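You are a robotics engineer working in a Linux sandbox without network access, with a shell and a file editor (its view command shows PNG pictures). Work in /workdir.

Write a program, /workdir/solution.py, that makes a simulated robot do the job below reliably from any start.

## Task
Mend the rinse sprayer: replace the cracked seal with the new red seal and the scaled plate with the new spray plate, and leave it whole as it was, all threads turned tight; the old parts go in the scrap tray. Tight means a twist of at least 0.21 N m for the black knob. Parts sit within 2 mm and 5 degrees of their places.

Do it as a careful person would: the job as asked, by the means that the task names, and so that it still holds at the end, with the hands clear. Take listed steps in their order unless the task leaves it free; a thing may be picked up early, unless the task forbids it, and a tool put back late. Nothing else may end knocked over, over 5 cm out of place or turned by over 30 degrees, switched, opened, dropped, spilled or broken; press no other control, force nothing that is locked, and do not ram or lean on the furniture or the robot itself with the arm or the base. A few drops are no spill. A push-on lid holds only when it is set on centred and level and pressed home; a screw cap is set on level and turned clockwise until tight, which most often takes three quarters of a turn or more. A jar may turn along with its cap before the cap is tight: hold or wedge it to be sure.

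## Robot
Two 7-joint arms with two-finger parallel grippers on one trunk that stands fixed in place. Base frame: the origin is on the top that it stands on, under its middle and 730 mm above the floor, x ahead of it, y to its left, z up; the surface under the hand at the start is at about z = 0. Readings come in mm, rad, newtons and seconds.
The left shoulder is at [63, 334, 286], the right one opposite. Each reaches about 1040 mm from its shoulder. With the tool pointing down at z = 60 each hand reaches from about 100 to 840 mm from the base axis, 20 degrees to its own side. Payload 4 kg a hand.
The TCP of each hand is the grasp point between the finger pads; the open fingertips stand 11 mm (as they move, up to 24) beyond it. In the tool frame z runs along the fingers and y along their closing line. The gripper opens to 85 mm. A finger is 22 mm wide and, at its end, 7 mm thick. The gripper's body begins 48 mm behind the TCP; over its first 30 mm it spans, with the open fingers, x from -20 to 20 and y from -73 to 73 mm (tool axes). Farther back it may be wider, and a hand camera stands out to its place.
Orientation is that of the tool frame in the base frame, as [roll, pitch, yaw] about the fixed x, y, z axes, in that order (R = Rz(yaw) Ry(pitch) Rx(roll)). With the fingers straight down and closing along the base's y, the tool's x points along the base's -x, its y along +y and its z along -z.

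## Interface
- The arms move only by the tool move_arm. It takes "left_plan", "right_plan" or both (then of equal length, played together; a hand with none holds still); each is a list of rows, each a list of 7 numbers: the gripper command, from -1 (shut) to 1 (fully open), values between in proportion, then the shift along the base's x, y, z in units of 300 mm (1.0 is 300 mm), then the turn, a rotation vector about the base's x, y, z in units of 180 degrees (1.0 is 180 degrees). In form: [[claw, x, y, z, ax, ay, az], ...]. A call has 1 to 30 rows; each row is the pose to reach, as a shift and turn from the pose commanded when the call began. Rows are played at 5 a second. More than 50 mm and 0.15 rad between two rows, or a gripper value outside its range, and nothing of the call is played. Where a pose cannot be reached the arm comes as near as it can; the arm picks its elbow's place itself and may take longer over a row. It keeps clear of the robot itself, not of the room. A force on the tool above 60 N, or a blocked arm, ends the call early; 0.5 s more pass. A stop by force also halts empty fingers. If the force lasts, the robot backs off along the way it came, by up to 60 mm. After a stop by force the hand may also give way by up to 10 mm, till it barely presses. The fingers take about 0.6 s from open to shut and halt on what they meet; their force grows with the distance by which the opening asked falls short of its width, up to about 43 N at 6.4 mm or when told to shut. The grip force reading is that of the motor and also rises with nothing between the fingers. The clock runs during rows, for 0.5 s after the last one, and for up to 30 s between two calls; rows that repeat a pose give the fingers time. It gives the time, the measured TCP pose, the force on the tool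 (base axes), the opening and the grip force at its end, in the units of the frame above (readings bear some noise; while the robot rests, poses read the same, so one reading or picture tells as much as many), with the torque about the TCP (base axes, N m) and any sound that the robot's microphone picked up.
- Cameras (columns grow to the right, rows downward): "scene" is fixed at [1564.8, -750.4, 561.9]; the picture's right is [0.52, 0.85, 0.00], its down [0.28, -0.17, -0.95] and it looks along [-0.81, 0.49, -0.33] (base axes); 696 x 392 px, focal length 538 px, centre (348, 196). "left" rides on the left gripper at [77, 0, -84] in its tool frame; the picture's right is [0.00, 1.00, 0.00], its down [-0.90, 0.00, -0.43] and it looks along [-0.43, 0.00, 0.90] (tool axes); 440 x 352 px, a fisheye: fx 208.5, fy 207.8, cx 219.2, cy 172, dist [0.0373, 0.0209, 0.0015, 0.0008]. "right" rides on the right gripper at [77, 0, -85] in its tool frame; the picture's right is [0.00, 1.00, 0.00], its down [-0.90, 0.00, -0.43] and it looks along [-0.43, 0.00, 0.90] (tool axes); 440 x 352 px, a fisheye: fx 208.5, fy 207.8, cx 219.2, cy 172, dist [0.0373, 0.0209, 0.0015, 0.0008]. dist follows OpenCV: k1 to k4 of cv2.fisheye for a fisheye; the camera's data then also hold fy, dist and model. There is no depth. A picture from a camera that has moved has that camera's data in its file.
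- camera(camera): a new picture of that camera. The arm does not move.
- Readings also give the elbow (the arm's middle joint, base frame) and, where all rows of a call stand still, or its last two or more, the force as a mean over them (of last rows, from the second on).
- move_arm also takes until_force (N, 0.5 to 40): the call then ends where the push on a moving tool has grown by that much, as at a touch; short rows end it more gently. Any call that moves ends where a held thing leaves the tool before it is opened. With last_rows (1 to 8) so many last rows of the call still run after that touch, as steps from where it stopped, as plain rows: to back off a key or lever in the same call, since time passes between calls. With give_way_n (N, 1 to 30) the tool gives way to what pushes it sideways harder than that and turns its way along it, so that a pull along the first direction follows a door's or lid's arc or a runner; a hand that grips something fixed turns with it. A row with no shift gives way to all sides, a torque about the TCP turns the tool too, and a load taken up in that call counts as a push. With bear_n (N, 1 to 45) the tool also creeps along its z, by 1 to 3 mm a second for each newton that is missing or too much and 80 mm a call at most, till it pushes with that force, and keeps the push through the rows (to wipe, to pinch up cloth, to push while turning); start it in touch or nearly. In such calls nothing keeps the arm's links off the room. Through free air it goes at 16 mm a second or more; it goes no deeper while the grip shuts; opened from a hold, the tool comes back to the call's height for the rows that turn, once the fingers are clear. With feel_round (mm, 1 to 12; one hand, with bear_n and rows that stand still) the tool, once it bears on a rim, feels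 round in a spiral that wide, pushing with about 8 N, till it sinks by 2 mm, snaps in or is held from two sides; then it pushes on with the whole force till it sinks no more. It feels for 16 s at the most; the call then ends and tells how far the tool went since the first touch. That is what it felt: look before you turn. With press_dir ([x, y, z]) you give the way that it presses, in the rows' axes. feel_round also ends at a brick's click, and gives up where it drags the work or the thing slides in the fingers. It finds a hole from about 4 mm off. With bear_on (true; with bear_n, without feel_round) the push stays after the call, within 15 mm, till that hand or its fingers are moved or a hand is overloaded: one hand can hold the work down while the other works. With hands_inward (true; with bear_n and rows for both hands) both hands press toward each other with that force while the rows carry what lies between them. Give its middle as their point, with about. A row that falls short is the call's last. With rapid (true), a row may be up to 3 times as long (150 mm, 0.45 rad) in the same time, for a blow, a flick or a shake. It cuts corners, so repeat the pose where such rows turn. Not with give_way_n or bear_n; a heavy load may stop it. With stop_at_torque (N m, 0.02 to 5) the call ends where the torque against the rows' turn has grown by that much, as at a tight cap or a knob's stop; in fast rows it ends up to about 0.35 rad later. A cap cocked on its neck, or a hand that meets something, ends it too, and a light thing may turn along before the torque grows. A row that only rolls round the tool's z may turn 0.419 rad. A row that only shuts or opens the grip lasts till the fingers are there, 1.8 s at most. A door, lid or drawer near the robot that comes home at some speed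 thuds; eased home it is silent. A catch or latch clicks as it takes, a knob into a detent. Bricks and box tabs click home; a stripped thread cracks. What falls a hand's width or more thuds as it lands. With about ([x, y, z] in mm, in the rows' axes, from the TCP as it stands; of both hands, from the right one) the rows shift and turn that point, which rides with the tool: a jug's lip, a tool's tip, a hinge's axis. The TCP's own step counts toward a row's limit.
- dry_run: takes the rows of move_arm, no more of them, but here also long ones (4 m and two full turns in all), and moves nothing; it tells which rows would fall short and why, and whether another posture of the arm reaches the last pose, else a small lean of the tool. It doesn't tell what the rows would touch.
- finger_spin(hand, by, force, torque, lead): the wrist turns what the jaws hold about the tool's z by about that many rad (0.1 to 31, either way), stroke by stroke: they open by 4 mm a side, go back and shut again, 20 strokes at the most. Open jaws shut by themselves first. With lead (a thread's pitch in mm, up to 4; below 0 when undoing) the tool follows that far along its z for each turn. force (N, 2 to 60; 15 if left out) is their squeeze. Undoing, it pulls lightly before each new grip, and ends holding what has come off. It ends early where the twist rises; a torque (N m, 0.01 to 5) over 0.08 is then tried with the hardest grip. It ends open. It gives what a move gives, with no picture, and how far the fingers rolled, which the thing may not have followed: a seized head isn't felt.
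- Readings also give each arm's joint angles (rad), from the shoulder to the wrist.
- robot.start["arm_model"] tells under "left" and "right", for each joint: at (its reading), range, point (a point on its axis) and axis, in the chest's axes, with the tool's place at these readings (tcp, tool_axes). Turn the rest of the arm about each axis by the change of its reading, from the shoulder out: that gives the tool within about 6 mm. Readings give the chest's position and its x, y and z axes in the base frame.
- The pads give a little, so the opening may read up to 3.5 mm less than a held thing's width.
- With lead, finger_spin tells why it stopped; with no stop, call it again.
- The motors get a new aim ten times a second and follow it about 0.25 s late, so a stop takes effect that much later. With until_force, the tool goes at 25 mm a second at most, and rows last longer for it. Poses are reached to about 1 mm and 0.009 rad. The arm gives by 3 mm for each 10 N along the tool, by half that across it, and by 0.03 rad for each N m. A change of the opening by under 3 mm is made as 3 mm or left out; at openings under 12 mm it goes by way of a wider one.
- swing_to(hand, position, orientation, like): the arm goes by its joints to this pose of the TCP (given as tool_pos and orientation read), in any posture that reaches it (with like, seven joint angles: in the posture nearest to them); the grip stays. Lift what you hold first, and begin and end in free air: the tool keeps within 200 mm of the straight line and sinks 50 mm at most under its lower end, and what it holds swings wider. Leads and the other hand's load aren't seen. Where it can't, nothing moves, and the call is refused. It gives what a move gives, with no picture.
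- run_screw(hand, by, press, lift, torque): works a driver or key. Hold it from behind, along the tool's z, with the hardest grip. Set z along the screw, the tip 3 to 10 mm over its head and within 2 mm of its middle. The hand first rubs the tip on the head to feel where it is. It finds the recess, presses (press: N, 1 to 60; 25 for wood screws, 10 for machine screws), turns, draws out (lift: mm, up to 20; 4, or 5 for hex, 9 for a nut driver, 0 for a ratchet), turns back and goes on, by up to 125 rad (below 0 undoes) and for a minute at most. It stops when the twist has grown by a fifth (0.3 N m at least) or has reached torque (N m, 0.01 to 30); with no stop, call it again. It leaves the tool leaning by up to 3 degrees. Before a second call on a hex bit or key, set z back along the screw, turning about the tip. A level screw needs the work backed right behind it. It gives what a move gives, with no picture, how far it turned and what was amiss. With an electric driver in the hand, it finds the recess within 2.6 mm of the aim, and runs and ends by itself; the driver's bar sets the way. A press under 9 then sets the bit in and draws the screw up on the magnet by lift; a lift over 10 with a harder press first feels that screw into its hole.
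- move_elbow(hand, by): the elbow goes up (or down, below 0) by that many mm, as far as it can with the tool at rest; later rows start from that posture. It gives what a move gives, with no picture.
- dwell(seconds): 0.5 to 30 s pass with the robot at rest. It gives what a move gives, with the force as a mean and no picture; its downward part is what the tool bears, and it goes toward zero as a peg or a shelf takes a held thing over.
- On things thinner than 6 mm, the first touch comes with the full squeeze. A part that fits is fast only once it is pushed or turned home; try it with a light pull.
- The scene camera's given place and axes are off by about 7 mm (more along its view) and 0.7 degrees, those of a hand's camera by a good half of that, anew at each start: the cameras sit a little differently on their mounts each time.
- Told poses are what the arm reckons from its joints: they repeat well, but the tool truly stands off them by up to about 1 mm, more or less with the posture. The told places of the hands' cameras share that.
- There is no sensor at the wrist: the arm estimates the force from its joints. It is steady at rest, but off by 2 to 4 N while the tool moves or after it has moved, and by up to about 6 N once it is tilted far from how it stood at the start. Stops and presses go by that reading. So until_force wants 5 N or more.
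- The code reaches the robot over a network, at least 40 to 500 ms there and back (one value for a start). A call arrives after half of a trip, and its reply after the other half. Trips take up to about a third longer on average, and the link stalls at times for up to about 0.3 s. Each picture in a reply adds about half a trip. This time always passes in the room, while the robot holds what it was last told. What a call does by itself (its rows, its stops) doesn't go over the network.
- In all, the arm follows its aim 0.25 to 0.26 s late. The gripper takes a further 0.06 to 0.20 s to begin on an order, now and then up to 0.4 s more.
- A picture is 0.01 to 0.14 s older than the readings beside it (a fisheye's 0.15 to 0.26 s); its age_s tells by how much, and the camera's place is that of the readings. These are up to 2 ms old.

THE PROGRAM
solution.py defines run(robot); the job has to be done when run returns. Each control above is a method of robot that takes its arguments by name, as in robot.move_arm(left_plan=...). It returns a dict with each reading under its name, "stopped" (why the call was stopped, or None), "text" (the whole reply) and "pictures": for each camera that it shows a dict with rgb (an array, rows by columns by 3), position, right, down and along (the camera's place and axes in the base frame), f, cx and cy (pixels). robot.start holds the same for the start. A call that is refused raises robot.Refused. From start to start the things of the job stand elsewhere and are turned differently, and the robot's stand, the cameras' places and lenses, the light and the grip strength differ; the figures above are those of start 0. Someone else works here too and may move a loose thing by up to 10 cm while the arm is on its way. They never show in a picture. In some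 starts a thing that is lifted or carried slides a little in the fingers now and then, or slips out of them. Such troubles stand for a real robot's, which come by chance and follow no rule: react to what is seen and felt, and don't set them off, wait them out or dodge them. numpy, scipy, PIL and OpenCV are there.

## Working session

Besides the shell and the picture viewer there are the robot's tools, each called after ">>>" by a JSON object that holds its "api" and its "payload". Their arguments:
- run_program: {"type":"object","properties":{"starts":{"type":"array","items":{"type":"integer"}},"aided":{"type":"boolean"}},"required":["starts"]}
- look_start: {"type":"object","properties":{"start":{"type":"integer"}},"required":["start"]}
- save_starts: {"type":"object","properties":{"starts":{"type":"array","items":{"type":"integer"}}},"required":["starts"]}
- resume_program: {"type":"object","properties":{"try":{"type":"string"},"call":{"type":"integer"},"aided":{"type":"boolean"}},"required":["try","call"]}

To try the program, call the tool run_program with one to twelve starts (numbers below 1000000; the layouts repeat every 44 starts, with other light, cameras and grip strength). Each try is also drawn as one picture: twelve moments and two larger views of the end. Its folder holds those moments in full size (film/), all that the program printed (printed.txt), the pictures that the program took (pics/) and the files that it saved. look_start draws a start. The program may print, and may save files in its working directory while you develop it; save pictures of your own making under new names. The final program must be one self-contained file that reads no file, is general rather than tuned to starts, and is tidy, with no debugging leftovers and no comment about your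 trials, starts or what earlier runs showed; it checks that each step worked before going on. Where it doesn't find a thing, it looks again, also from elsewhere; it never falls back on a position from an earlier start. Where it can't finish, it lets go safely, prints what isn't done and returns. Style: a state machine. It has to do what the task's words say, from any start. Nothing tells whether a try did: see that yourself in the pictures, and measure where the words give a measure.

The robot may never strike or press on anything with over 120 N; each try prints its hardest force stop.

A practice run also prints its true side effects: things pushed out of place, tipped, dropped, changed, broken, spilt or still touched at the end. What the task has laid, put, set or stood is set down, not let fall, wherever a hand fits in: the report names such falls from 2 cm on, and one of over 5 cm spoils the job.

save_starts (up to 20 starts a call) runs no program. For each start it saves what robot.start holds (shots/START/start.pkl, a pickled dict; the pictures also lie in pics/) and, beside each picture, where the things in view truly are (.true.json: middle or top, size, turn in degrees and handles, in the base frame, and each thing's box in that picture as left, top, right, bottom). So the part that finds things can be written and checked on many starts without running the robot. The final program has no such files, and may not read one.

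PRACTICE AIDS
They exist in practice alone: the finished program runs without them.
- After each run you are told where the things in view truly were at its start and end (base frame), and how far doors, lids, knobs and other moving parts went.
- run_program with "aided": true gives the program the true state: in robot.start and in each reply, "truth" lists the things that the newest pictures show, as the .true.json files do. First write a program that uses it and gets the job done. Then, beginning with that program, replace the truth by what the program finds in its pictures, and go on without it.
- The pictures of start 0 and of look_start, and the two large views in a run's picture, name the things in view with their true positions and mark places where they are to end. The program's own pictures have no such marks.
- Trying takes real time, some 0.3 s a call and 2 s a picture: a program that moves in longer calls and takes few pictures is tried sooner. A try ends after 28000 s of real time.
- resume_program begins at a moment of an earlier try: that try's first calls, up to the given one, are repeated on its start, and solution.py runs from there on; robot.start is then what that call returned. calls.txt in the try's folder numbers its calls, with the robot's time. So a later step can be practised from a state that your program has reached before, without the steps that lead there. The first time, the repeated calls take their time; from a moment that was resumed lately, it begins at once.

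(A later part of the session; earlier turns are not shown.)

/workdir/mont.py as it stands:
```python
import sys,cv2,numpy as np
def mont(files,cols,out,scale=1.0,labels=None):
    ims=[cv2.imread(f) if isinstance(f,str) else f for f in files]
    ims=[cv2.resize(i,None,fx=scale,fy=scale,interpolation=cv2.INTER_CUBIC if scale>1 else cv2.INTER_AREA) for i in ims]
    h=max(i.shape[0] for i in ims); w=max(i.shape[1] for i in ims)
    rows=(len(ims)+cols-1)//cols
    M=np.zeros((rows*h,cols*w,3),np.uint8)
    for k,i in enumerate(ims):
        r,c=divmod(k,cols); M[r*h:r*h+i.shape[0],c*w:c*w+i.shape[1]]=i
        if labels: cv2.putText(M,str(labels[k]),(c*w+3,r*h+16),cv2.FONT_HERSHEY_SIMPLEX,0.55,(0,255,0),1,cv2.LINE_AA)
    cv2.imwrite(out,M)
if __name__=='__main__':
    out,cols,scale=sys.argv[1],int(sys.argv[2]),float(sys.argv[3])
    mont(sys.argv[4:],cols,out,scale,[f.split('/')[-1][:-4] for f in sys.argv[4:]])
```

View /workdir/v/a.png

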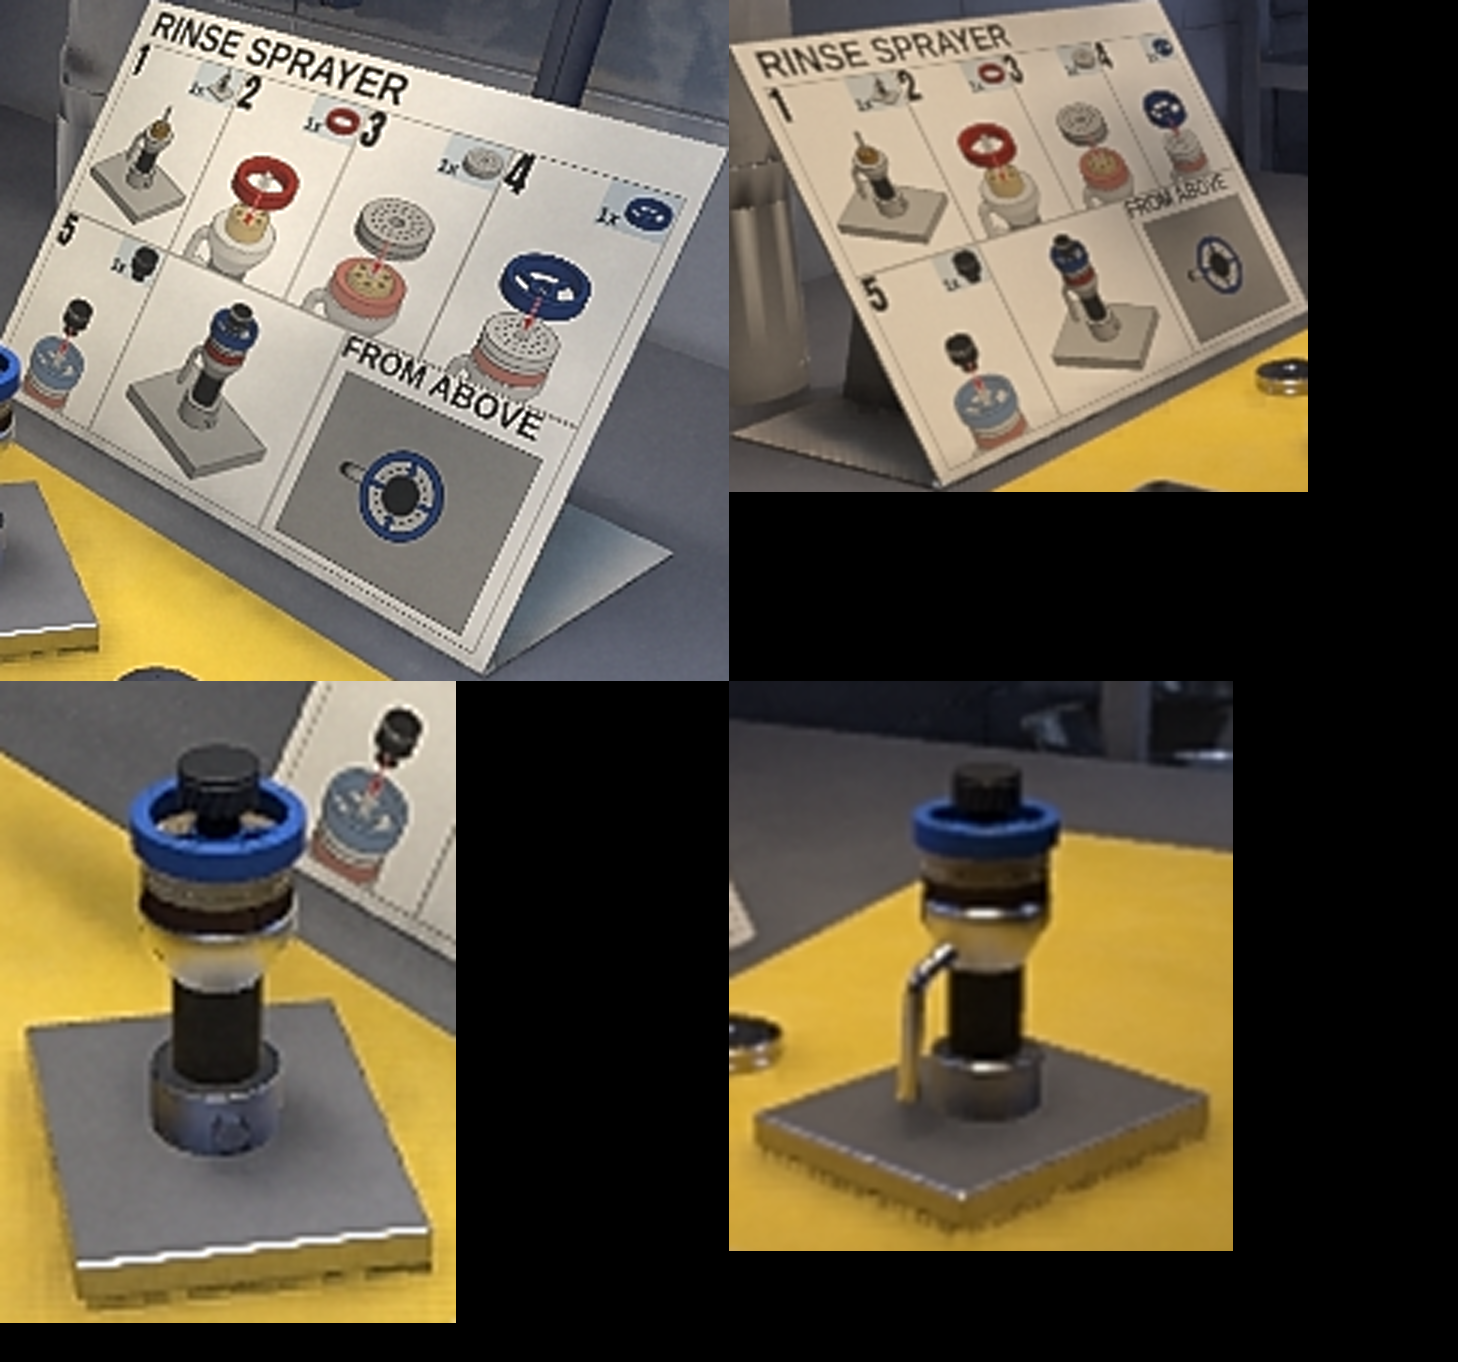

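```bash
cd /workdir; cat > base.py <<'E'
import numpy as np, cv2, pickle, time
from scipy.spatial.transform import Rotation as Rot

def down(yaw=0.0, lean=0.0):
    return (Rot.from_euler('z',yaw)*Rot.from_euler('y',-lean)).as_matrix()@np.diag([-1.,1,-1])

class Bot:
    def __init__(s, robot):
        s.r=robot; s.last=robot.start; s.grip={'left':1.0,'right':1.0}; s.shots=[]
        s.truth={}
        s.note(robot.start)
    def note(s,rep):
        if 'left_tool_pos' in rep: s.last=rep
        for t in rep.get('truth') or []:
            if 'centre' in t: s.truth[t['name']]=t
        return rep
    def pos(s,h): return np.array(s.last[h+'_tool_pos'],float)
    def rot(s,h): return Rot.from_euler('xyz',s.last[h+'_orientation']).as_matrix()
    def line(s,h):
        L=s.last
        return f"t={L['t']} p={L[h+'_tool_pos']} o={L[h+'_orientation']} F={L[h+'_wrist_force']} T={L[h+'_wrist_torque']} w={L[h+'_grip_width']} gf={L[h+'_gripper_force']} stop={L['stopped']}"
    def move(s,h,p=None,R=None,g=None,step=45,hold=0,**kw):
        p0,R0=s.pos(h),s.rot(h)
        d=np.zeros(3) if p is None else np.array(p,float)-p0
        w=np.zeros(3) if R is None else Rot.from_matrix(R@R0.T).as_rotvec()
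        return s.rel(h,d,w,g,step,hold,**kw)
    def rel(s,h,d=(0,0,0),w=(0,0,0),g=None,step=45,hold=0,**kw):
        d=np.array(d,float); w=np.array(w,float)
        if g is not None: s.grip[h]=g
        n=int(max(1,np.ceil(np.linalg.norm(d)/step),np.ceil(np.linalg.norm(w)/0.14)))
        rows=[[s.grip[h],*(d*k/n/300),*(w*k/n/np.pi)] for k in range(1,n+1)]
        rows+=[rows[-1]]*hold
        return s.note(s.r.move_arm(**{h+'_plan':[[float(v) for v in r] for r in rows]},**kw))
    def shot(s,c,tag=''):
        rep=s.note(s.r.camera(camera=c))
        s.shots.append(dict(tag=tag,cam=c,pic=rep['pictures'][c],truth=rep.get('truth'),state={k:v for k,v in s.last.items() if k not in('pictures','text','truth')}))
        return rep
    def save(s,name='shots.pkl'): pickle.dump(s.shots,open(name,'wb'))
def claw(w): return w/85*2-1
E
cat > exp1.py <<'E'
def run(robot):
    b=Bot(robot); h='left'
    print(robot.start['truth'])
    t0=time.time()
    c=np.array(b.truth['rinse sprayer']['centre'])
    r=b.rel('right',[0,-250,0]); print(r['text']); print(r.keys(), list(r.get('pictures',{}).keys()), time.time()-t0)
    b.move(h,[c[0],c[1],260],down()); print(b.line(h))
    r=b.shot(h); print(r['text']); print(r.keys(), time.time()-t0)
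    for yaw,z in [(0,190),(-1.2,190),(1.2,190)]:
        b.move(h,[c[0],c[1],z],down(yaw)); print(b.line(h), b.last[h+'_joint angles']); b.shot(h)
    b.move(h,[c[0],c[1],260],down())
    b.move(h,[c[0]+60,c[1],185],down()); b.shot(h)
    b.move(h,[c[0]+60,c[1],260],down())
    for n in ['spray plate','red seal']:
        p=np.array(b.truth[n]['centre'])
        b.move(h,[p[0],p[1],260],down())
        b.move(h,[p[0],p[1],50],down()); b.shot(h)
        b.move(h,[p[0]+60,p[1],35],down()); b.shot(h)
        b.move(h,[p[0],p[1],260],down())
    print(robot.dry_run(left_plan=[[1,2,0,0,0,0,0]]))
    b.save()
E
cat base.py exp1.py > solution.py
```

```text
(no output)
```

>>> {"api": "run_program", "payload": {"starts": [2], "aided": true}}

```text
start 2: the program ran to its end; ended at 35 s after 26 calls; force stops 0; side effects: none; picture: runs/004_start2/film.png
truly, at the start (base frame, mm): rinse sprayer middle [426.0, 36.0, 85.0], turned 103.0 degrees; red seal middle [586.0, 273.0, 13.0], turned 63.0 degrees; spray plate middle [424.0, 169.0, 14.0], turned 99.0 degrees; blue guard ring middle [426.0, 36.0, 141.0], turned 103.0 degrees; black knob middle [426.0, 36.0, 152.0], turned 103.0 degrees; cracked seal middle [426.0, 36.0, 118.0], turned 103.0 degrees; scaled plate middle [426.0, 36.0, 129.0], turned 103.0 degrees; scrap tray top [500.0, -290.0, 12.0], turned 90.0 degrees; sprayer leaflet middle [177.0, -16.0, 133.0], turned 91.0 degrees; yellow prep board middle [500.0, 10.0, 4.0], turned 90.0 degrees; scrap tray middle [500.0, -290.0, 21.0], turned 90.0 degrees
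truly, at the end (base frame, mm): rinse sprayer middle [426.0, 36.0, 85.0], turned 103.0 degrees; red seal middle [586.0, 273.0, 13.0], turned 63.0 degrees; spray plate middle [424.0, 169.0, 14.0], turned 99.0 degrees; blue guard ring middle [426.0, 36.0, 141.0], turned 103.0 degrees; black knob middle [426.0, 36.0, 152.0], turned 103.0 degrees; cracked seal middle [426.0, 36.0, 118.0], turned 103.0 degrees; scaled plate middle [426.0, 36.0, 129.0], turned 103.0 degrees; scrap tray top [500.0, -290.0, 12.0], turned 90.0 degrees; yellow prep board middle [500.0, 10.0, 4.0], turned 90.0 degrees; scrap tray middle [500.0, -290.0, 21.0], turned 90.0 degrees
truly, parts that move: brown carton back bottom flap turns from 90 (shut) to 0 (open) degrees: 0 at the start, 0 to 0 on the way, 0 at the end; brown carton front bottom flap turns from 90 (shut) to 0 (open) degrees: 0 at the start, 0 to 0 on the way, 0 at the end; brown carton left bottom flap turns from 90 (shut) to 0 (open) degrees: 0 at the start, 0 to 0 on the way, 0 at the end
truth', 'pictures']) [] 2.67708420753479
t=5.7 p=[426.5, 35.7, 259.8] o=[3.138, -0.002, -3.14] F=[-0.5, 2.5, 2.1] T=[-0.21, -0.05, 0.16] w=85.3 gf=0.1 stop=None
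taken
dict_keys(['stopped', 'text', 'taken', 'truth', 'pictures']) 5.09949517250061
t=7.1 p=[424.9, 36.2, 189.9] o=[-3.14, 0.002, -3.141] F=[-0.3, 1.0, 2.2] T=[-0.12, -0.11, 0.0] w=85.3 gf=0.1 stop=None [0.188, 0.618, -0.787, 1.593, 0.473, 1.126, 2.053]
t=9.9 p=[426.7, 36.6, 190.8] o=[3.141, -0.002, 1.937] F=[0.4, 1.9, 0.3] T=[-0.34, -0.14, 0.2] w=85.3 gf=0.2 stop=None [0.035, 0.785, -1.154, 1.578, 0.742, 1.278, 3.039]
t=14.5 p=[425.9, 35.9, 190.0] o=[-3.138, 0.004, -1.939] F=[0.5, 0.5, -0.3] T=[-0.05, 0.12, 0.25] w=85.3 gf=0.2 stop=None [0.311, 0.559, -0.572, 1.595, 0.335, 1.086, 0.969]
{'stopped': None, 'text': 'left hand would fall short: row 1 (row 1: joint 4, 7 at its end (1 is at the shoulder); short by 452.0 mm and 0.0 rad; no clear posture reaches the last pose from here)', 'left hand would fall short': 'row 1 (row 1: joint 4, 7 at its end (1 is at the shoulder); short by 452.0 mm and 0.0 rad; no clear posture reaches the last pose from here)', 'truth': [{'name': 'rinse sprayer', 'centre': [426.0, 36.0, 85.0], 'size': [150.0, 120.0, 153.0], 'yaw': 103.0, 'tilt': 0, 'foot_top_z': [8.0, 161.0]}, {'name': 'red seal', 'centre': [586.0, 273.0, 13.0], 'size': [50.0, 50.0, 10.0], 'yaw': 63.0, 'tilt': 0, 'foot_top_z': [8.0, 18.0]}, {'name': 'spray plate', 'centre': [424.0, 169.0, 14.0], 'size': [50.0, 50.0, 12.0], 'yaw': 99.0, 'tilt': 0, 'foot_top_z': [8.0, 20.0]}, {'name': 'blue guard ring', 'centre': [426.0, 36.0, 141.0], 'size': [58.0, 58.0, 12.0], 'yaw': 103.0, 'tilt': 0, 'foot_top_z': [135.0, 147.0]}, {'name': 'black knob', 'centre': [426.0, 36.0, 152.0], 'size': [28.0, 28.0, 25.0], 'yaw': 103.0, 'tilt': 0, 'foot_top_z': [140.0, 165.0]}, {'name': 'cracked seal', 'centre': [426.0, 36.0, 118.0], 'size': [50.0, 50.0, 10.0], 'yaw': 103.0, 'tilt': 0, 'foot_top_z': [113.0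, 123.0]}, {'name': 'scaled plate', 'centre': [426.0, 36.0, 129.0], 'size': [50.0, 50.0, 12.0], 'yaw': 103.0, 'tilt': 0, 'foot_top_z': [123.0, 135.0]}, {'name': 'scrap tray', 'top': [500.0, -290.0, 12.0], 'size': [164.0, 124.0], 'yaw': 90.0}, {'name': 'yellow prep board', 'centre': [500.0, 10.0, 4.0], 'size': [920.0, 350.0, 8.0], 'yaw': 90.0, 'tilt': 0, 'foot_top_z': [0.0, 8.0]}, {'name': 'scrap tray', 'centre': [500.0, -290.0, 21.0], 'size': [170.0, 130.0, 25.0], 'yaw': 90.0, 'tilt': 0, 'foot_top_z': [8.0, 33.0]}], 'pictures': {}}
```

```bash
cd /workdir; ls runs/004_start2 runs/004_start2/pics; cut -c1-400 runs/004_start2/printed.txt | sed -n 2,30p; cat runs/004_start2/calls.txt | head -8 | cut -c1-200; python3 mont.py v/a.png 3 1.4 runs/004_start2/pics/0{01,02,03,04,05,06,07,08,09}_left.png
```

```text
runs/004_start2:
calls.txt
film
film.png
pics
printed.txt
shots.pkl
solution.py

runs/004_start2/pics:
000_left.json
000_left.png
000_right.json
000_right.png
000_scene.json
000_scene.png
004_left.json
004_left.png
006_left.json
006_left.png
008_left.json
008_left.png
011_left.json
011_left.png
014_left.json
014_left.png
019_left.json
019_left.png
021_left.json
021_left.png
027_left.json
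027_left.png
029_left.json
029_left.png
t: 3.9
left_tool_pos: [480.6, 252.8, 326.8]
left_orientation: [3.141, 0.0, -3.141]
left_wrist_force: [0.2, -0.1, -0.2]
left_wrist_torque: [-0.01, -0.01, -0.02]
left_grip_width: 85.3
left_gripper_force: 0.0
left_joint angles: [-0.401, 0.405, -0.874, 1.436, 0.309, 1.443, 2.67]
left_elbow: [206.1, 400.1, 674.1]
right_tool_pos: [358.6, -361.5, 359.2]
right_orientation: [3.138, 0.0, 3.142]
right_wrist_force: [0.2, -0.1, 1.3]
right_wrist_torque: [-0.11, 0.23, -0.4]
right_grip_width: 85.3
right_gripper_force: 0.0
right_joint angles: [1.241, -0.169, 1.18, 1.745, 0.155, 1.463, 3.058]
right_elbow: [47.8, -395.0, 701.9]
right joints allow a turn about the tool's z of: [6.283, -1.047]
chest position: [0.0, 0.1, 285.8]
chest axes: [[1.0, 0.0, 0.0], [0.0, 1.0, 0.0], [0.0, 0.0, 1.0]]
dict_keys(['stopped', 'text', 't', 'left_tool_pos', 'left_orientation', 'left_wrist_force', 'left_wrist_torque', 'left_grip_width', 'left_gripper_force', 'left_joint angles', 'left_elbow', 'right_tool_pos', 'right_orientation', 'right_wrist_force', 'right_wrist_torque', 'right_grip_width', 'right_gripper_force', 'right_joint angles', 'right_elbow', "right joints allow a turn about the tool's z of"
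t=5.7 p=[426.5, 35.7, 259.8] o=[3.138, -0.002, -3.14] F=[-0.5, 2.5, 2.1] T=[-0.21, -0.05, 0.16] w=85.3 gf=0.1 stop=None
taken
dict_keys(['stopped', 'text', 'taken', 'truth', 'pictures']) 5.09949517250061
t=7.1 p=[424.9, 36.2, 189.9] o=[-3.14, 0.002, -3.141] F=[-0.3, 1.0, 2.2] T=[-0.12, -0.11, 0.0] w=85.3 gf=0.1 stop=None [0.188, 0.618, -0.787, 1.593, 0.473, 1.126, 2.053]
t=9.9 p=[426.7, 36.6, 190.8] o=[3.141, -0.002, 1.937] F=[0.4, 1.9, 0.3] T=[-0.34, -0.14, 0.2] w=85.3 gf=0.2 stop=None [0.035, 0.785, -1.154, 1.578, 0.742, 1.278, 3.039]
t=14.5 p=[425.9, 35.9, 190.0] o=[-3.138, 0.004, -1.939] F=[0.5, 0.5, -0.3] T=[-0.05, 0.12, 0.25] w=85.3 gf=0.2 stop=None [0.311, 0.559, -0.572, 1.595, 0.335, 1.086, 0.969]
{'stopped': None, 'text': 'left hand would fall short: row 1 (row 1: joint 4, 7 at its end (1 is at the shoulder); short by 452.0 mm and 0.0 rad; no clear posture reaches the last pose from here)', 'left hand would fall short': 'row 1 (row 1: joint 4, 7 at its end (1 is at the shoulder); short by 452.0 mm and 0.0 rad; no clear posture reaches the last pose from here)', 'truth': [{'name': 'rinse sp
1 3.9 s move_arm
2 5.7 s move_arm
3 5.9 s camera
4 7.1 s move_arm
5 7.3 s camera
6 9.9 s move_arm
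7 10.1 s camera
8 14.5 s move_arm[ WARN:0@0.008] global loadsave.cpp:275 findDecoder imread_('runs/004_start2/pics/001_left.png'): can't open/read file: check file path/integrity
[ WARN:0@0.008] global loadsave.cpp:275 findDecoder imread_('runs/004_start2/pics/002_left.png'): can't open/read file: check file path/integrity
[ WARN:0@0.008] global loadsave.cpp:275 findDecoder imread_('runs/004_start2/pics/003_left.png'): can't open/read file: check file path/integrity
[ WARN:0@0.013] global loadsave.cpp:275 findDecoder imread_('runs/004_start2/pics/005_left.png'): can't open/read file: check file path/integrity
[ WARN:0@0.019] global loadsave.cpp:275 findDecoder imread_('runs/004_start2/pics/007_left.png'): can't open/read file: check file path/integrity
[ WARN:0@0.024] global loadsave.cpp:275 findDecoder imread_('runs/004_start2/pics/009_left.png'): can't open/read file: check file path/integrity
Traceback (most recent call last):
  File "/workdir/mont.py", line 14, in <module>
    mont(sys.argv[4:],cols,out,scale,[f.split('/')[-1][:-4] for f in sys.argv[4:]])
    ~~~~^^^^^^^^^^^^^^^^^^^^^^^^^^^^^^^^^^^^^^^^^^^^^^^^^^^^^^^^^^^^^^^^^^^^^^^^^^^
  File "/workdir/mont.py", line 4, in mont
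    ims=[cv2.resize(i,None,fx=scale,fy=scale,interpolation=cv2.INTER_CUBIC if scale>1 else cv2.INTER_AREA) for i in ims]
         ~~~~~~~~~~^^^^^^^^^^^^^^^^^^^^^^^^^^^^^^^^^^^^^^^^^^^^^^^^^^^^^^^^^^^^^^^^^^^^^^^^^^^^^^^^^^^^^^^
cv2.error: OpenCV(4.12.0) /io/opencv/modules/imgproc/src/resize.cpp:4208: error: (-215:Assertion failed) !ssize.empty() in function 'resize'
```

```bash
cd /workdir; python3 mont.py v/a.png 3 1.4 $(ls runs/004_start2/pics/*_left.png | tail -9)
```

```text
(no output)
```

View /workdir/v/a.png

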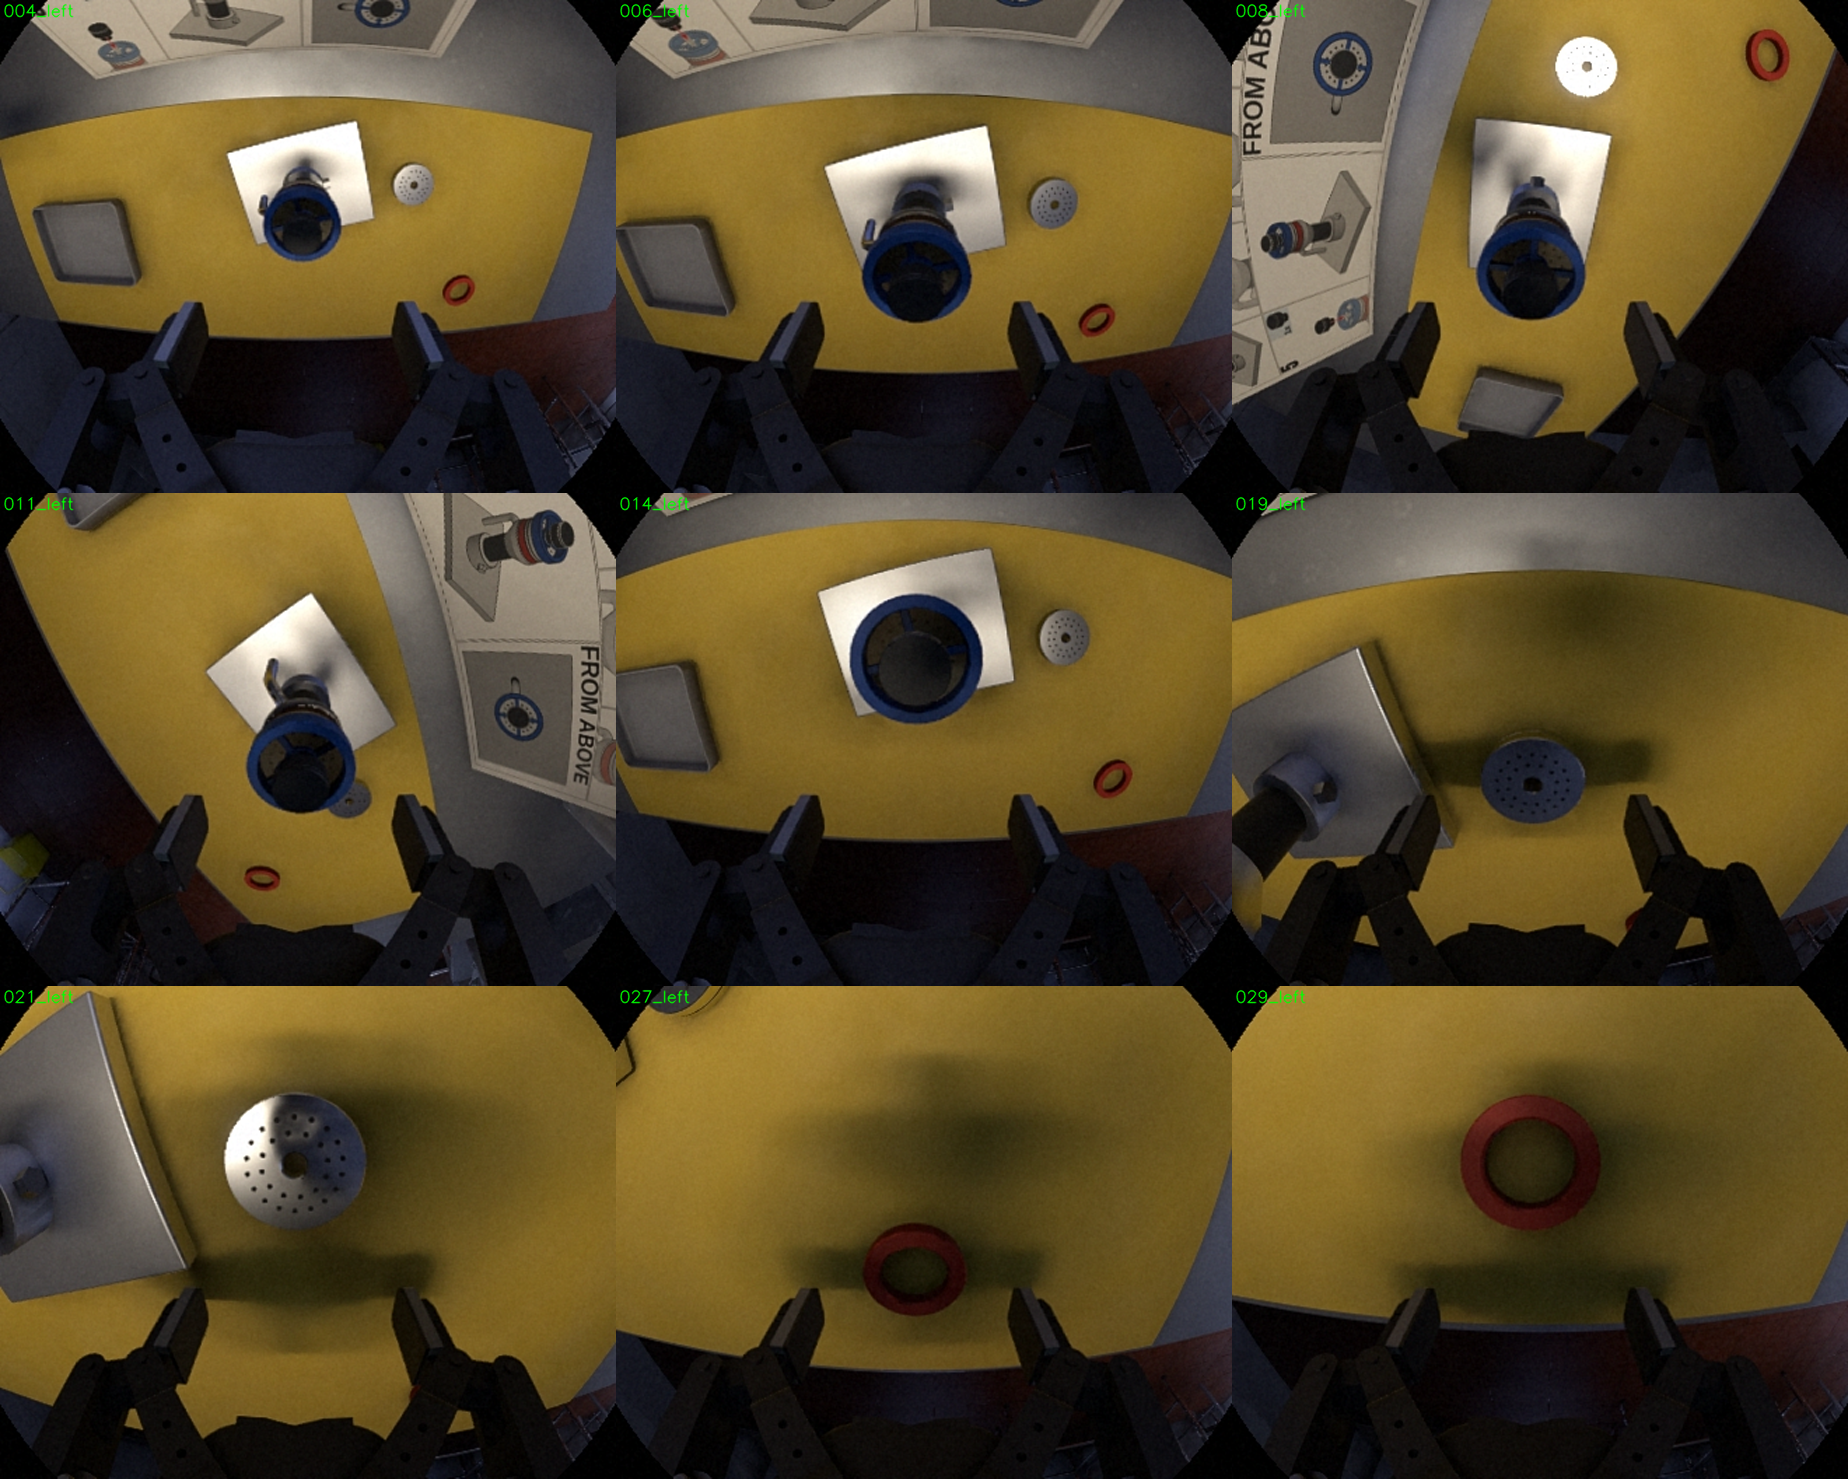

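```bash
cd /workdir; cat > exp1.py <<'E'
def run(robot):
    b=Bot(robot); h='left'
    c=np.array(b.truth['rinse sprayer']['centre'])
    def tr(*names): print('   ',[(n,b.truth[n]['centre'],b.truth[n]['yaw'],b.truth[n]['tilt']) for n in names])
    r=b.rel('right',[0,-250,0])
    # fingertip heights
    for w in [85,58,50,28]:
        b.move(h,[560,150,60],down(),g=claw(w),hold=3)
        b.move(h,[560,150,38],down(),hold=2)
        print('pre',b.line(h))
        b.rel(h,[0,0,-25],step=1,until_force=6); print(w,b.line(h))
        b.rel(h,[0,0,20])
    b.move(h,[560,150,240],down(),g=claw(50))
    b.move(h,[c[0],c[1],240],down(0.5))
    b.move(h,[c[0],c[1],174],down(0.5),hold=2); print(b.line(h))
    b.move(h,[c[0],c[1],174],down(0.5),hold=2); print(b.line(h))
    b.rel(h,g=claw(20),hold=3); print(b.line(h))
    b.shot(h); tr('black knob','rinse sprayer')
    for i in range(8):
        r=b.note(robot.finger_spin(hand=h,by=-3.14,force=40,lead=-1.25))
        print(b.line(h)); print({k:v for k,v in r.items() if not k.startswith(('left_','right_')) and k not in('text','truth')})
        b.shot(h); tr('black knob','rinse sprayer','blue guard ring')
        if b.last[h+'_grip_width']<30: break
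    b.save()
E
cat base.py exp1.py > solution.py
```

```text
(no output)
```

>>> {"api": "run_program", "payload": {"starts": [2], "aided": true}}

```text
start 2: the program ran to its end; ended at 232 s after 39 calls; force stops 0; side effects: none; picture: runs/005_start2/film.png
truly, at the start (base frame, mm): rinse sprayer middle [426.0, 36.0, 85.0], turned 103.0 degrees; red seal middle [586.0, 273.0, 13.0], turned 63.0 degrees; spray plate middle [424.0, 169.0, 14.0], turned 99.0 degrees; blue guard ring middle [426.0, 36.0, 141.0], turned 103.0 degrees; black knob middle [426.0, 36.0, 152.0], turned 103.0 degrees; cracked seal middle [426.0, 36.0, 118.0], turned 103.0 degrees; scaled plate middle [426.0, 36.0, 129.0], turned 103.0 degrees; scrap tray top [500.0, -290.0, 12.0], turned 90.0 degrees; sprayer leaflet middle [177.0, -16.0, 133.0], turned 91.0 degrees; yellow prep board middle [500.0, 10.0, 4.0], turned 90.0 degrees; scrap tray middle [500.0, -290.0, 21.0], turned 90.0 degrees
truly, at the end (base frame, mm): rinse sprayer middle [426.0, 36.0, 85.0], turned 103.0 degrees; red seal middle [586.0, 273.0, 13.0], turned 63.0 degrees; spray plate middle [424.0, 169.0, 14.0], turned 99.0 degrees; blue guard ring middle [426.0, 36.0, 141.0], turned 104.0 degrees; black knob middle [426.0, 36.0, 157.0], turned 106.0 degrees; cracked seal middle [426.0, 36.0, 118.0], turned 104.0 degrees; scaled plate middle [426.0, 36.0, 129.0], turned 104.0 degrees; scrap tray top [500.0, -290.0, 12.0], turned 90.0 degrees; yellow prep board middle [500.0, 10.0, 4.0], turned 90.0 degrees; sprayer leaflet middle [177.0, -16.0, 133.0], turned 91.0 degrees; scrap tray middle [500.0, -290.0, 21.0], turned 90.0 degrees; brown carton back bottom flap middle [529.0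, 85.0, -210.0], turned to 0.0 degrees (shut 90.0, open 0.0); teal prep board middle [430.0, 10.0, -226.0], turned 90.0 degrees; brown carton front bottom flap middle [529.0, -85.0, -220.0], turned to 0.0 degrees (shut 90.0, open 0.0); brown carton left bottom flap middle [525.0, -120.0, -213.0], turned to 0.0 degrees (shut 90.0, open 0.0)
truly, parts that move: brown carton back bottom flap turns from 90 (shut) to 0 (open) degrees: 0 at the start, 0 to 0 on the way, 0 at the end; brown carton front bottom flap turns from 90 (shut) to 0 (open) degrees: 0 at the start, 0 to 0 on the way, 0 at the end; brown carton left bottom flap turns from 90 (shut) to 0 (open) degrees: 0 at the start, 0 to 0 on the way, 0 at the end
res': {}}
    [('black knob', [426.0, 36.0, 154.0], -76.0, 0), ('rinse sprayer', [426.0, 36.0, 85.0], 103.0, 0), ('blue guard ring', [426.0, 36.0, 141.0], 104.0, 0)]
t=130.5 p=[425.8, 35.9, 176.4] o=[-3.133, 0.009, 0.501] F=[-0.1, 1.9, 2.1] T=[-0.27, -0.01, 0.08] w=41.6 gf=0.0 stop=None
{'stopped': None, 't': 130.5, 'chest position': [0.0, 0.1, 285.8], 'chest axes': [[1.0, 0.0, 0.0], [0.0, 1.0, 0.0], [0.0, 0.0, 1.0]], 'fingers rolled': -3.142, 'strokes': 3, 'pictures': {}}
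    [('black knob', [426.0, 36.0, 155.0], 104.0, 0), ('rinse sprayer', [426.0, 36.0, 85.0], 103.0, 0), ('blue guard ring', [426.0, 36.0, 141.0], 104.0, 0)]
t=155.6 p=[425.4, 35.7, 176.9] o=[-3.133, 0.007, 0.494] F=[1.4, 1.3, 0.2] T=[-0.19, 0.04, 0.05] w=41.6 gf=0.1 stop=None
{'stopped': None, 't': 155.6, 'chest position': [0.0, 0.1, 285.8], 'chest axes': [[1.0, 0.0, 0.0], [0.0, 1.0, 0.0], [0.0, 0.0, 1.0]], 'fingers rolled': -3.142, 'strokes': 3, 'pictures': {}}
    [('black knob', [426.0, 36.0, 155.0], -76.0, 0), ('rinse sprayer', [426.0, 36.0, 85.0], 103.0, 0), ('blue guard ring', [426.0, 36.0, 141.0], 104.0, 0)]
t=180.8 p=[425.2, 35.4, 177.7] o=[-3.129, 0.009, 0.496] F=[1.4, 0.9, 0.5] T=[-0.09, 0.11, 0.18] w=41.6 gf=0.0 stop=None
{'stopped': None, 't': 180.8, 'chest position': [0.0, 0.1, 285.8], 'chest axes': [[1.0, 0.0, 0.0], [0.0, 1.0, 0.0], [0.0, 0.0, 1.0]], 'fingers rolled': -3.142, 'strokes': 3, 'pictures': {}}
    [('black knob', [426.0, 36.0, 156.0], 105.0, 0), ('rinse sprayer', [426.0, 36.0, 85.0], 103.0, 0), ('blue guard ring', [426.0, 36.0, 141.0], 104.0, 0)]
t=206.0 p=[426.0, 35.9, 178.7] o=[-3.131, 0.014, 0.499] F=[1.4, 1.0, 1.3] T=[-0.03, 0.14, 0.12] w=41.6 gf=0.0 stop=None
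{'stopped': None, 't': 206.0, 'chest position': [0.0, 0.1, 285.8], 'chest axes': [[1.0, 0.0, 0.0], [0.0, 1.0, 0.0], [0.0, 0.0, 1.0]], 'fingers rolled': -3.142, 'strokes': 3, 'pictures': {}}
    [('black knob', [426.0, 36.0, 157.0], -74.0, 0), ('rinse sprayer', [426.0, 36.0, 85.0], 103.0, 0), ('blue guard ring', [426.0, 36.0, 141.0], 104.0, 0)]
t=231.4 p=[426.5, 36.3, 179.0] o=[-3.135, 0.016, 0.497] F=[-0.4, 1.7, 0.4] T=[-0.35, -0.28, 0.19] w=41.6 gf=0.0 stop=None
{'stopped': None, 't': 231.4, 'chest position': [0.0, 0.1, 285.8], 'chest axes': [[1.0, 0.0, 0.0], [0.0, 1.0, 0.0], [0.0, 0.0, 1.0]], 'fingers rolled': -3.142, 'strokes': 3, 'pictures': {}}
    [('black knob', [426.0, 36.0, 157.0], 106.0, 0), ('rinse sprayer', [426.0, 36.0, 85.0], 103.0, 0), ('blue guard ring', [426.0, 36.0, 141.0], 104.0, 0)]
```

```bash
cd /workdir; cut -c1-250 runs/005_start2/printed.txt | sed -n 1,20p
```

```text
pre t=7.8 p=[559.5, 149.6, 38.4] o=[3.141, -0.001, -3.141] F=[0.8, 3.0, 1.9] T=[-0.45, 0.15, 0.09] w=85.3 gf=0.1 stop=None
85 t=13.3 p=[559.8, 149.8, 18.6] o=[3.141, -0.001, -3.141] F=[0.5, 0.6, 2.2] T=[0.03, -0.03, 0.15] w=85.3 gf=0.5 stop=stopped in row 24 (left hand): the force on the tool changed by as much as was asked; the commanded pose now lies on the row's line,
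pre t=16.9 p=[560.1, 150.1, 37.9] o=[-3.14, -0.002, 3.135] F=[-0.7, 1.3, 3.8] T=[-0.08, -0.14, 0.17] w=58.5 gf=0.2 stop=None
58 t=20.7 p=[560.2, 150.0, 27.2] o=[-3.14, -0.002, 3.135] F=[-0.2, 2.1, 3.1] T=[-0.3, 0.05, 0.13] w=58.5 gf=0.8 stop=stopped in row 15 (left hand): the force on the tool changed by as much as was asked; the commanded pose now lies on the row's line, 
pre t=24.4 p=[559.9, 150.1, 37.6] o=[3.135, 0.002, 3.136] F=[1.1, 1.2, 2.6] T=[-0.25, 0.04, 0.22] w=50.4 gf=0.0 stop=None
50 t=27.8 p=[559.6, 149.8, 28.9] o=[3.137, 0.002, 3.136] F=[0.1, 1.0, 3.1] T=[0.02, 0.1, 0.22] w=50.4 gf=0.1 stop=stopped in row 13 (left hand): the force on the tool changed by as much as was asked; the commanded pose now lies on the row's line, as 
pre t=31.4 p=[560.1, 149.6, 37.2] o=[3.141, -0.003, -3.136] F=[0.7, 1.4, 3.5] T=[-0.26, 0.2, 0.18] w=28.3 gf=0.0 stop=None
28 t=34.3 p=[560.6, 149.4, 31.5] o=[3.141, -0.003, -3.136] F=[-1.3, 1.5, 4.2] T=[-0.2, -0.02, 0.13] w=28.3 gf=0.1 stop=stopped in row 11 (left hand): the force on the tool changed by as much as was asked; the commanded pose now lies on the row's line
t=40.1 p=[425.9, 35.9, 173.8] o=[3.142, 0.002, -2.646] F=[0.5, 3.2, 2.6] T=[-0.53, 0.03, 0.16] w=50.4 gf=0.1 stop=None
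t=41.4 p=[426.1, 36.1, 174.1] o=[-3.14, -0.003, -2.641] F=[-0.3, 1.9, 2.2] T=[-0.45, -0.12, 0.22] w=50.4 gf=0.2 stop=None
t=43.3 p=[425.9, 36.4, 174.2] o=[-3.14, -0.003, -2.641] F=[-0.4, 1.7, 2.4] T=[-0.34, -0.12, 0.2] w=28.1 gf=41.3 stop=None
    [('black knob', [426.0, 36.0, 152.0], 103.0, 0), ('rinse sprayer', [426.0, 36.0, 85.0], 103.0, 0)]
t=55.2 p=[425.6, 36.0, 174.5] o=[-3.14, 0.0, 0.499] F=[1.6, 0.3, 1.7] T=[0.0, 0.28, 0.11] w=41.6 gf=0.1 stop=None
{'stopped': None, 't': 55.2, 'chest position': [0.0, 0.1, 285.8], 'chest axes': [[1.0, 0.0, 0.0], [0.0, 1.0, 0.0], [0.0, 0.0, 1.0]], 'fingers rolled': -3.142, 'strokes': 2, 'pictures': {}}
    [('black knob', [426.0, 36.0, 153.0], -77.0, 0), ('rinse sprayer', [426.0, 36.0, 85.0], 103.0, 0), ('blue guard ring', [426.0, 36.0, 141.0], 104.0, 0)]
t=80.6 p=[426.1, 36.1, 175.5] o=[-3.135, 0.003, 0.498] F=[-0.3, 2.2, 1.1] T=[-0.35, -0.21, -0.02] w=41.6 gf=0.1 stop=None
{'stopped': None, 't': 80.6, 'chest position': [0.0, 0.1, 285.8], 'chest axes': [[1.0, 0.0, 0.0], [0.0, 1.0, 0.0], [0.0, 0.0, 1.0]], 'fingers rolled': -3.142, 'strokes': 3, 'pictures': {}}
    [('black knob', [426.0, 36.0, 154.0], 103.0, 0), ('rinse sprayer', [426.0, 36.0, 85.0], 103.0, 0), ('blue guard ring', [426.0, 36.0, 141.0], 104.0, 0)]
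t=105.7 p=[426.1, 36.1, 175.8] o=[-3.131, 0.005, 0.501] F=[0.2, 1.4, 0.7] T=[-0.15, -0.08, 0.15] w=41.6 gf=0.0 stop=None
{'stopped': None, 't': 105.7, 'chest position': [0.0, 0.1, 285.8], 'chest axes': [[1.0, 0.0, 0.0], [0.0, 1.0, 0.0], [0.0, 0.0, 1.0]], 'fingers rolled': -3.142, 'strokes': 3, 'pictures': {}}
```

```bash
cd /workdir; grep -m1 "stopped in row" runs/005_start2/printed.txt | cut -c100-; cat > exp1.py <<'E'
def tip(w): return np.interp(w,[0,28,50,58,85],[24,23.5,21,19.3,10.8])
def run(robot):
    b=Bot(robot)
    c=np.array(b.truth['rinse sprayer']['centre'])
    h='left' if c[1]>-50 else 'right'; o='right' if h=='left' else 'left'
    sg=1 if h=='left' else -1
    T0=time.time()
    def tr(*names): print('   ',[(n,b.truth[n]['centre'],b.truth[n]['yaw'],b.truth[n]['tilt']) for n in names],round(time.time()-T0))
    def q7(): return sg*b.last[h+'_joint angles'][6]
    def roll(a,dz=0,**kw):
        n=int(np.ceil(abs(a)/0.41))
        rows=[[b.grip[h],0,0,dz*k/n/300,0,0,-a*k/n/np.pi] for k in range(1,n+1)]
        return b.note(robot.move_arm(**{h+'_plan':rows},**kw))
    if h=='left': b.rel('right',[0,-250,0])
    else: b.rel('left',[-100,200,0])
    b.move(h,[c[0],c[1],240],down(),g=claw(40))
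    roll(2.8-q7()); print(b.line(h),b.last[h+'_joint angles'])
    yaw=b.last[h+'_orientation'][2]-np.pi
    b.move(h,[c[0],c[1],174],down(yaw),hold=2); print(b.line(h))
    for i in range(18):
        b.rel(h,g=claw(20)); print('shut',b.line(h))
        roll(-5.6,1.25*5.6/6.283); print('roll',b.line(h),b.last[h+'_joint angles'])
        if i>=4:
            z0=b.pos(h)[2]
            r=b.rel(h,[0,0,8],step=1,until_force=6); print('pull',b.line(h))
            if not r['stopped']: break
            b.rel(h,[0,0,z0-b.pos(h)[2]])
        b.rel(h,g=claw(40))
        roll(5.6); print('back',b.line(h),b.last[h+'_joint angles'])
        if i%2==0: b.shot(h); tr('black knob','rinse sprayer')
    b.shot(h); tr('black knob','rinse sprayer')
    b.rel(h,[0,0,30],step=5); b.shot(h,'knob held'); tr('black knob','rinse sprayer','blue guard ring')
    b.rel(h,[0,0,20]); roll(4.5); b.shot(h,'knob held'); b.shot('scene')
    b.save()
E
cat base.py exp1.py > solution.py
```

```text
w=85.3 gf=0.5 stop=stopped in row 24 (left hand): the force on the tool changed by as much as was asked; the commanded pose now lies on the row's line, as far along as the tool got
```

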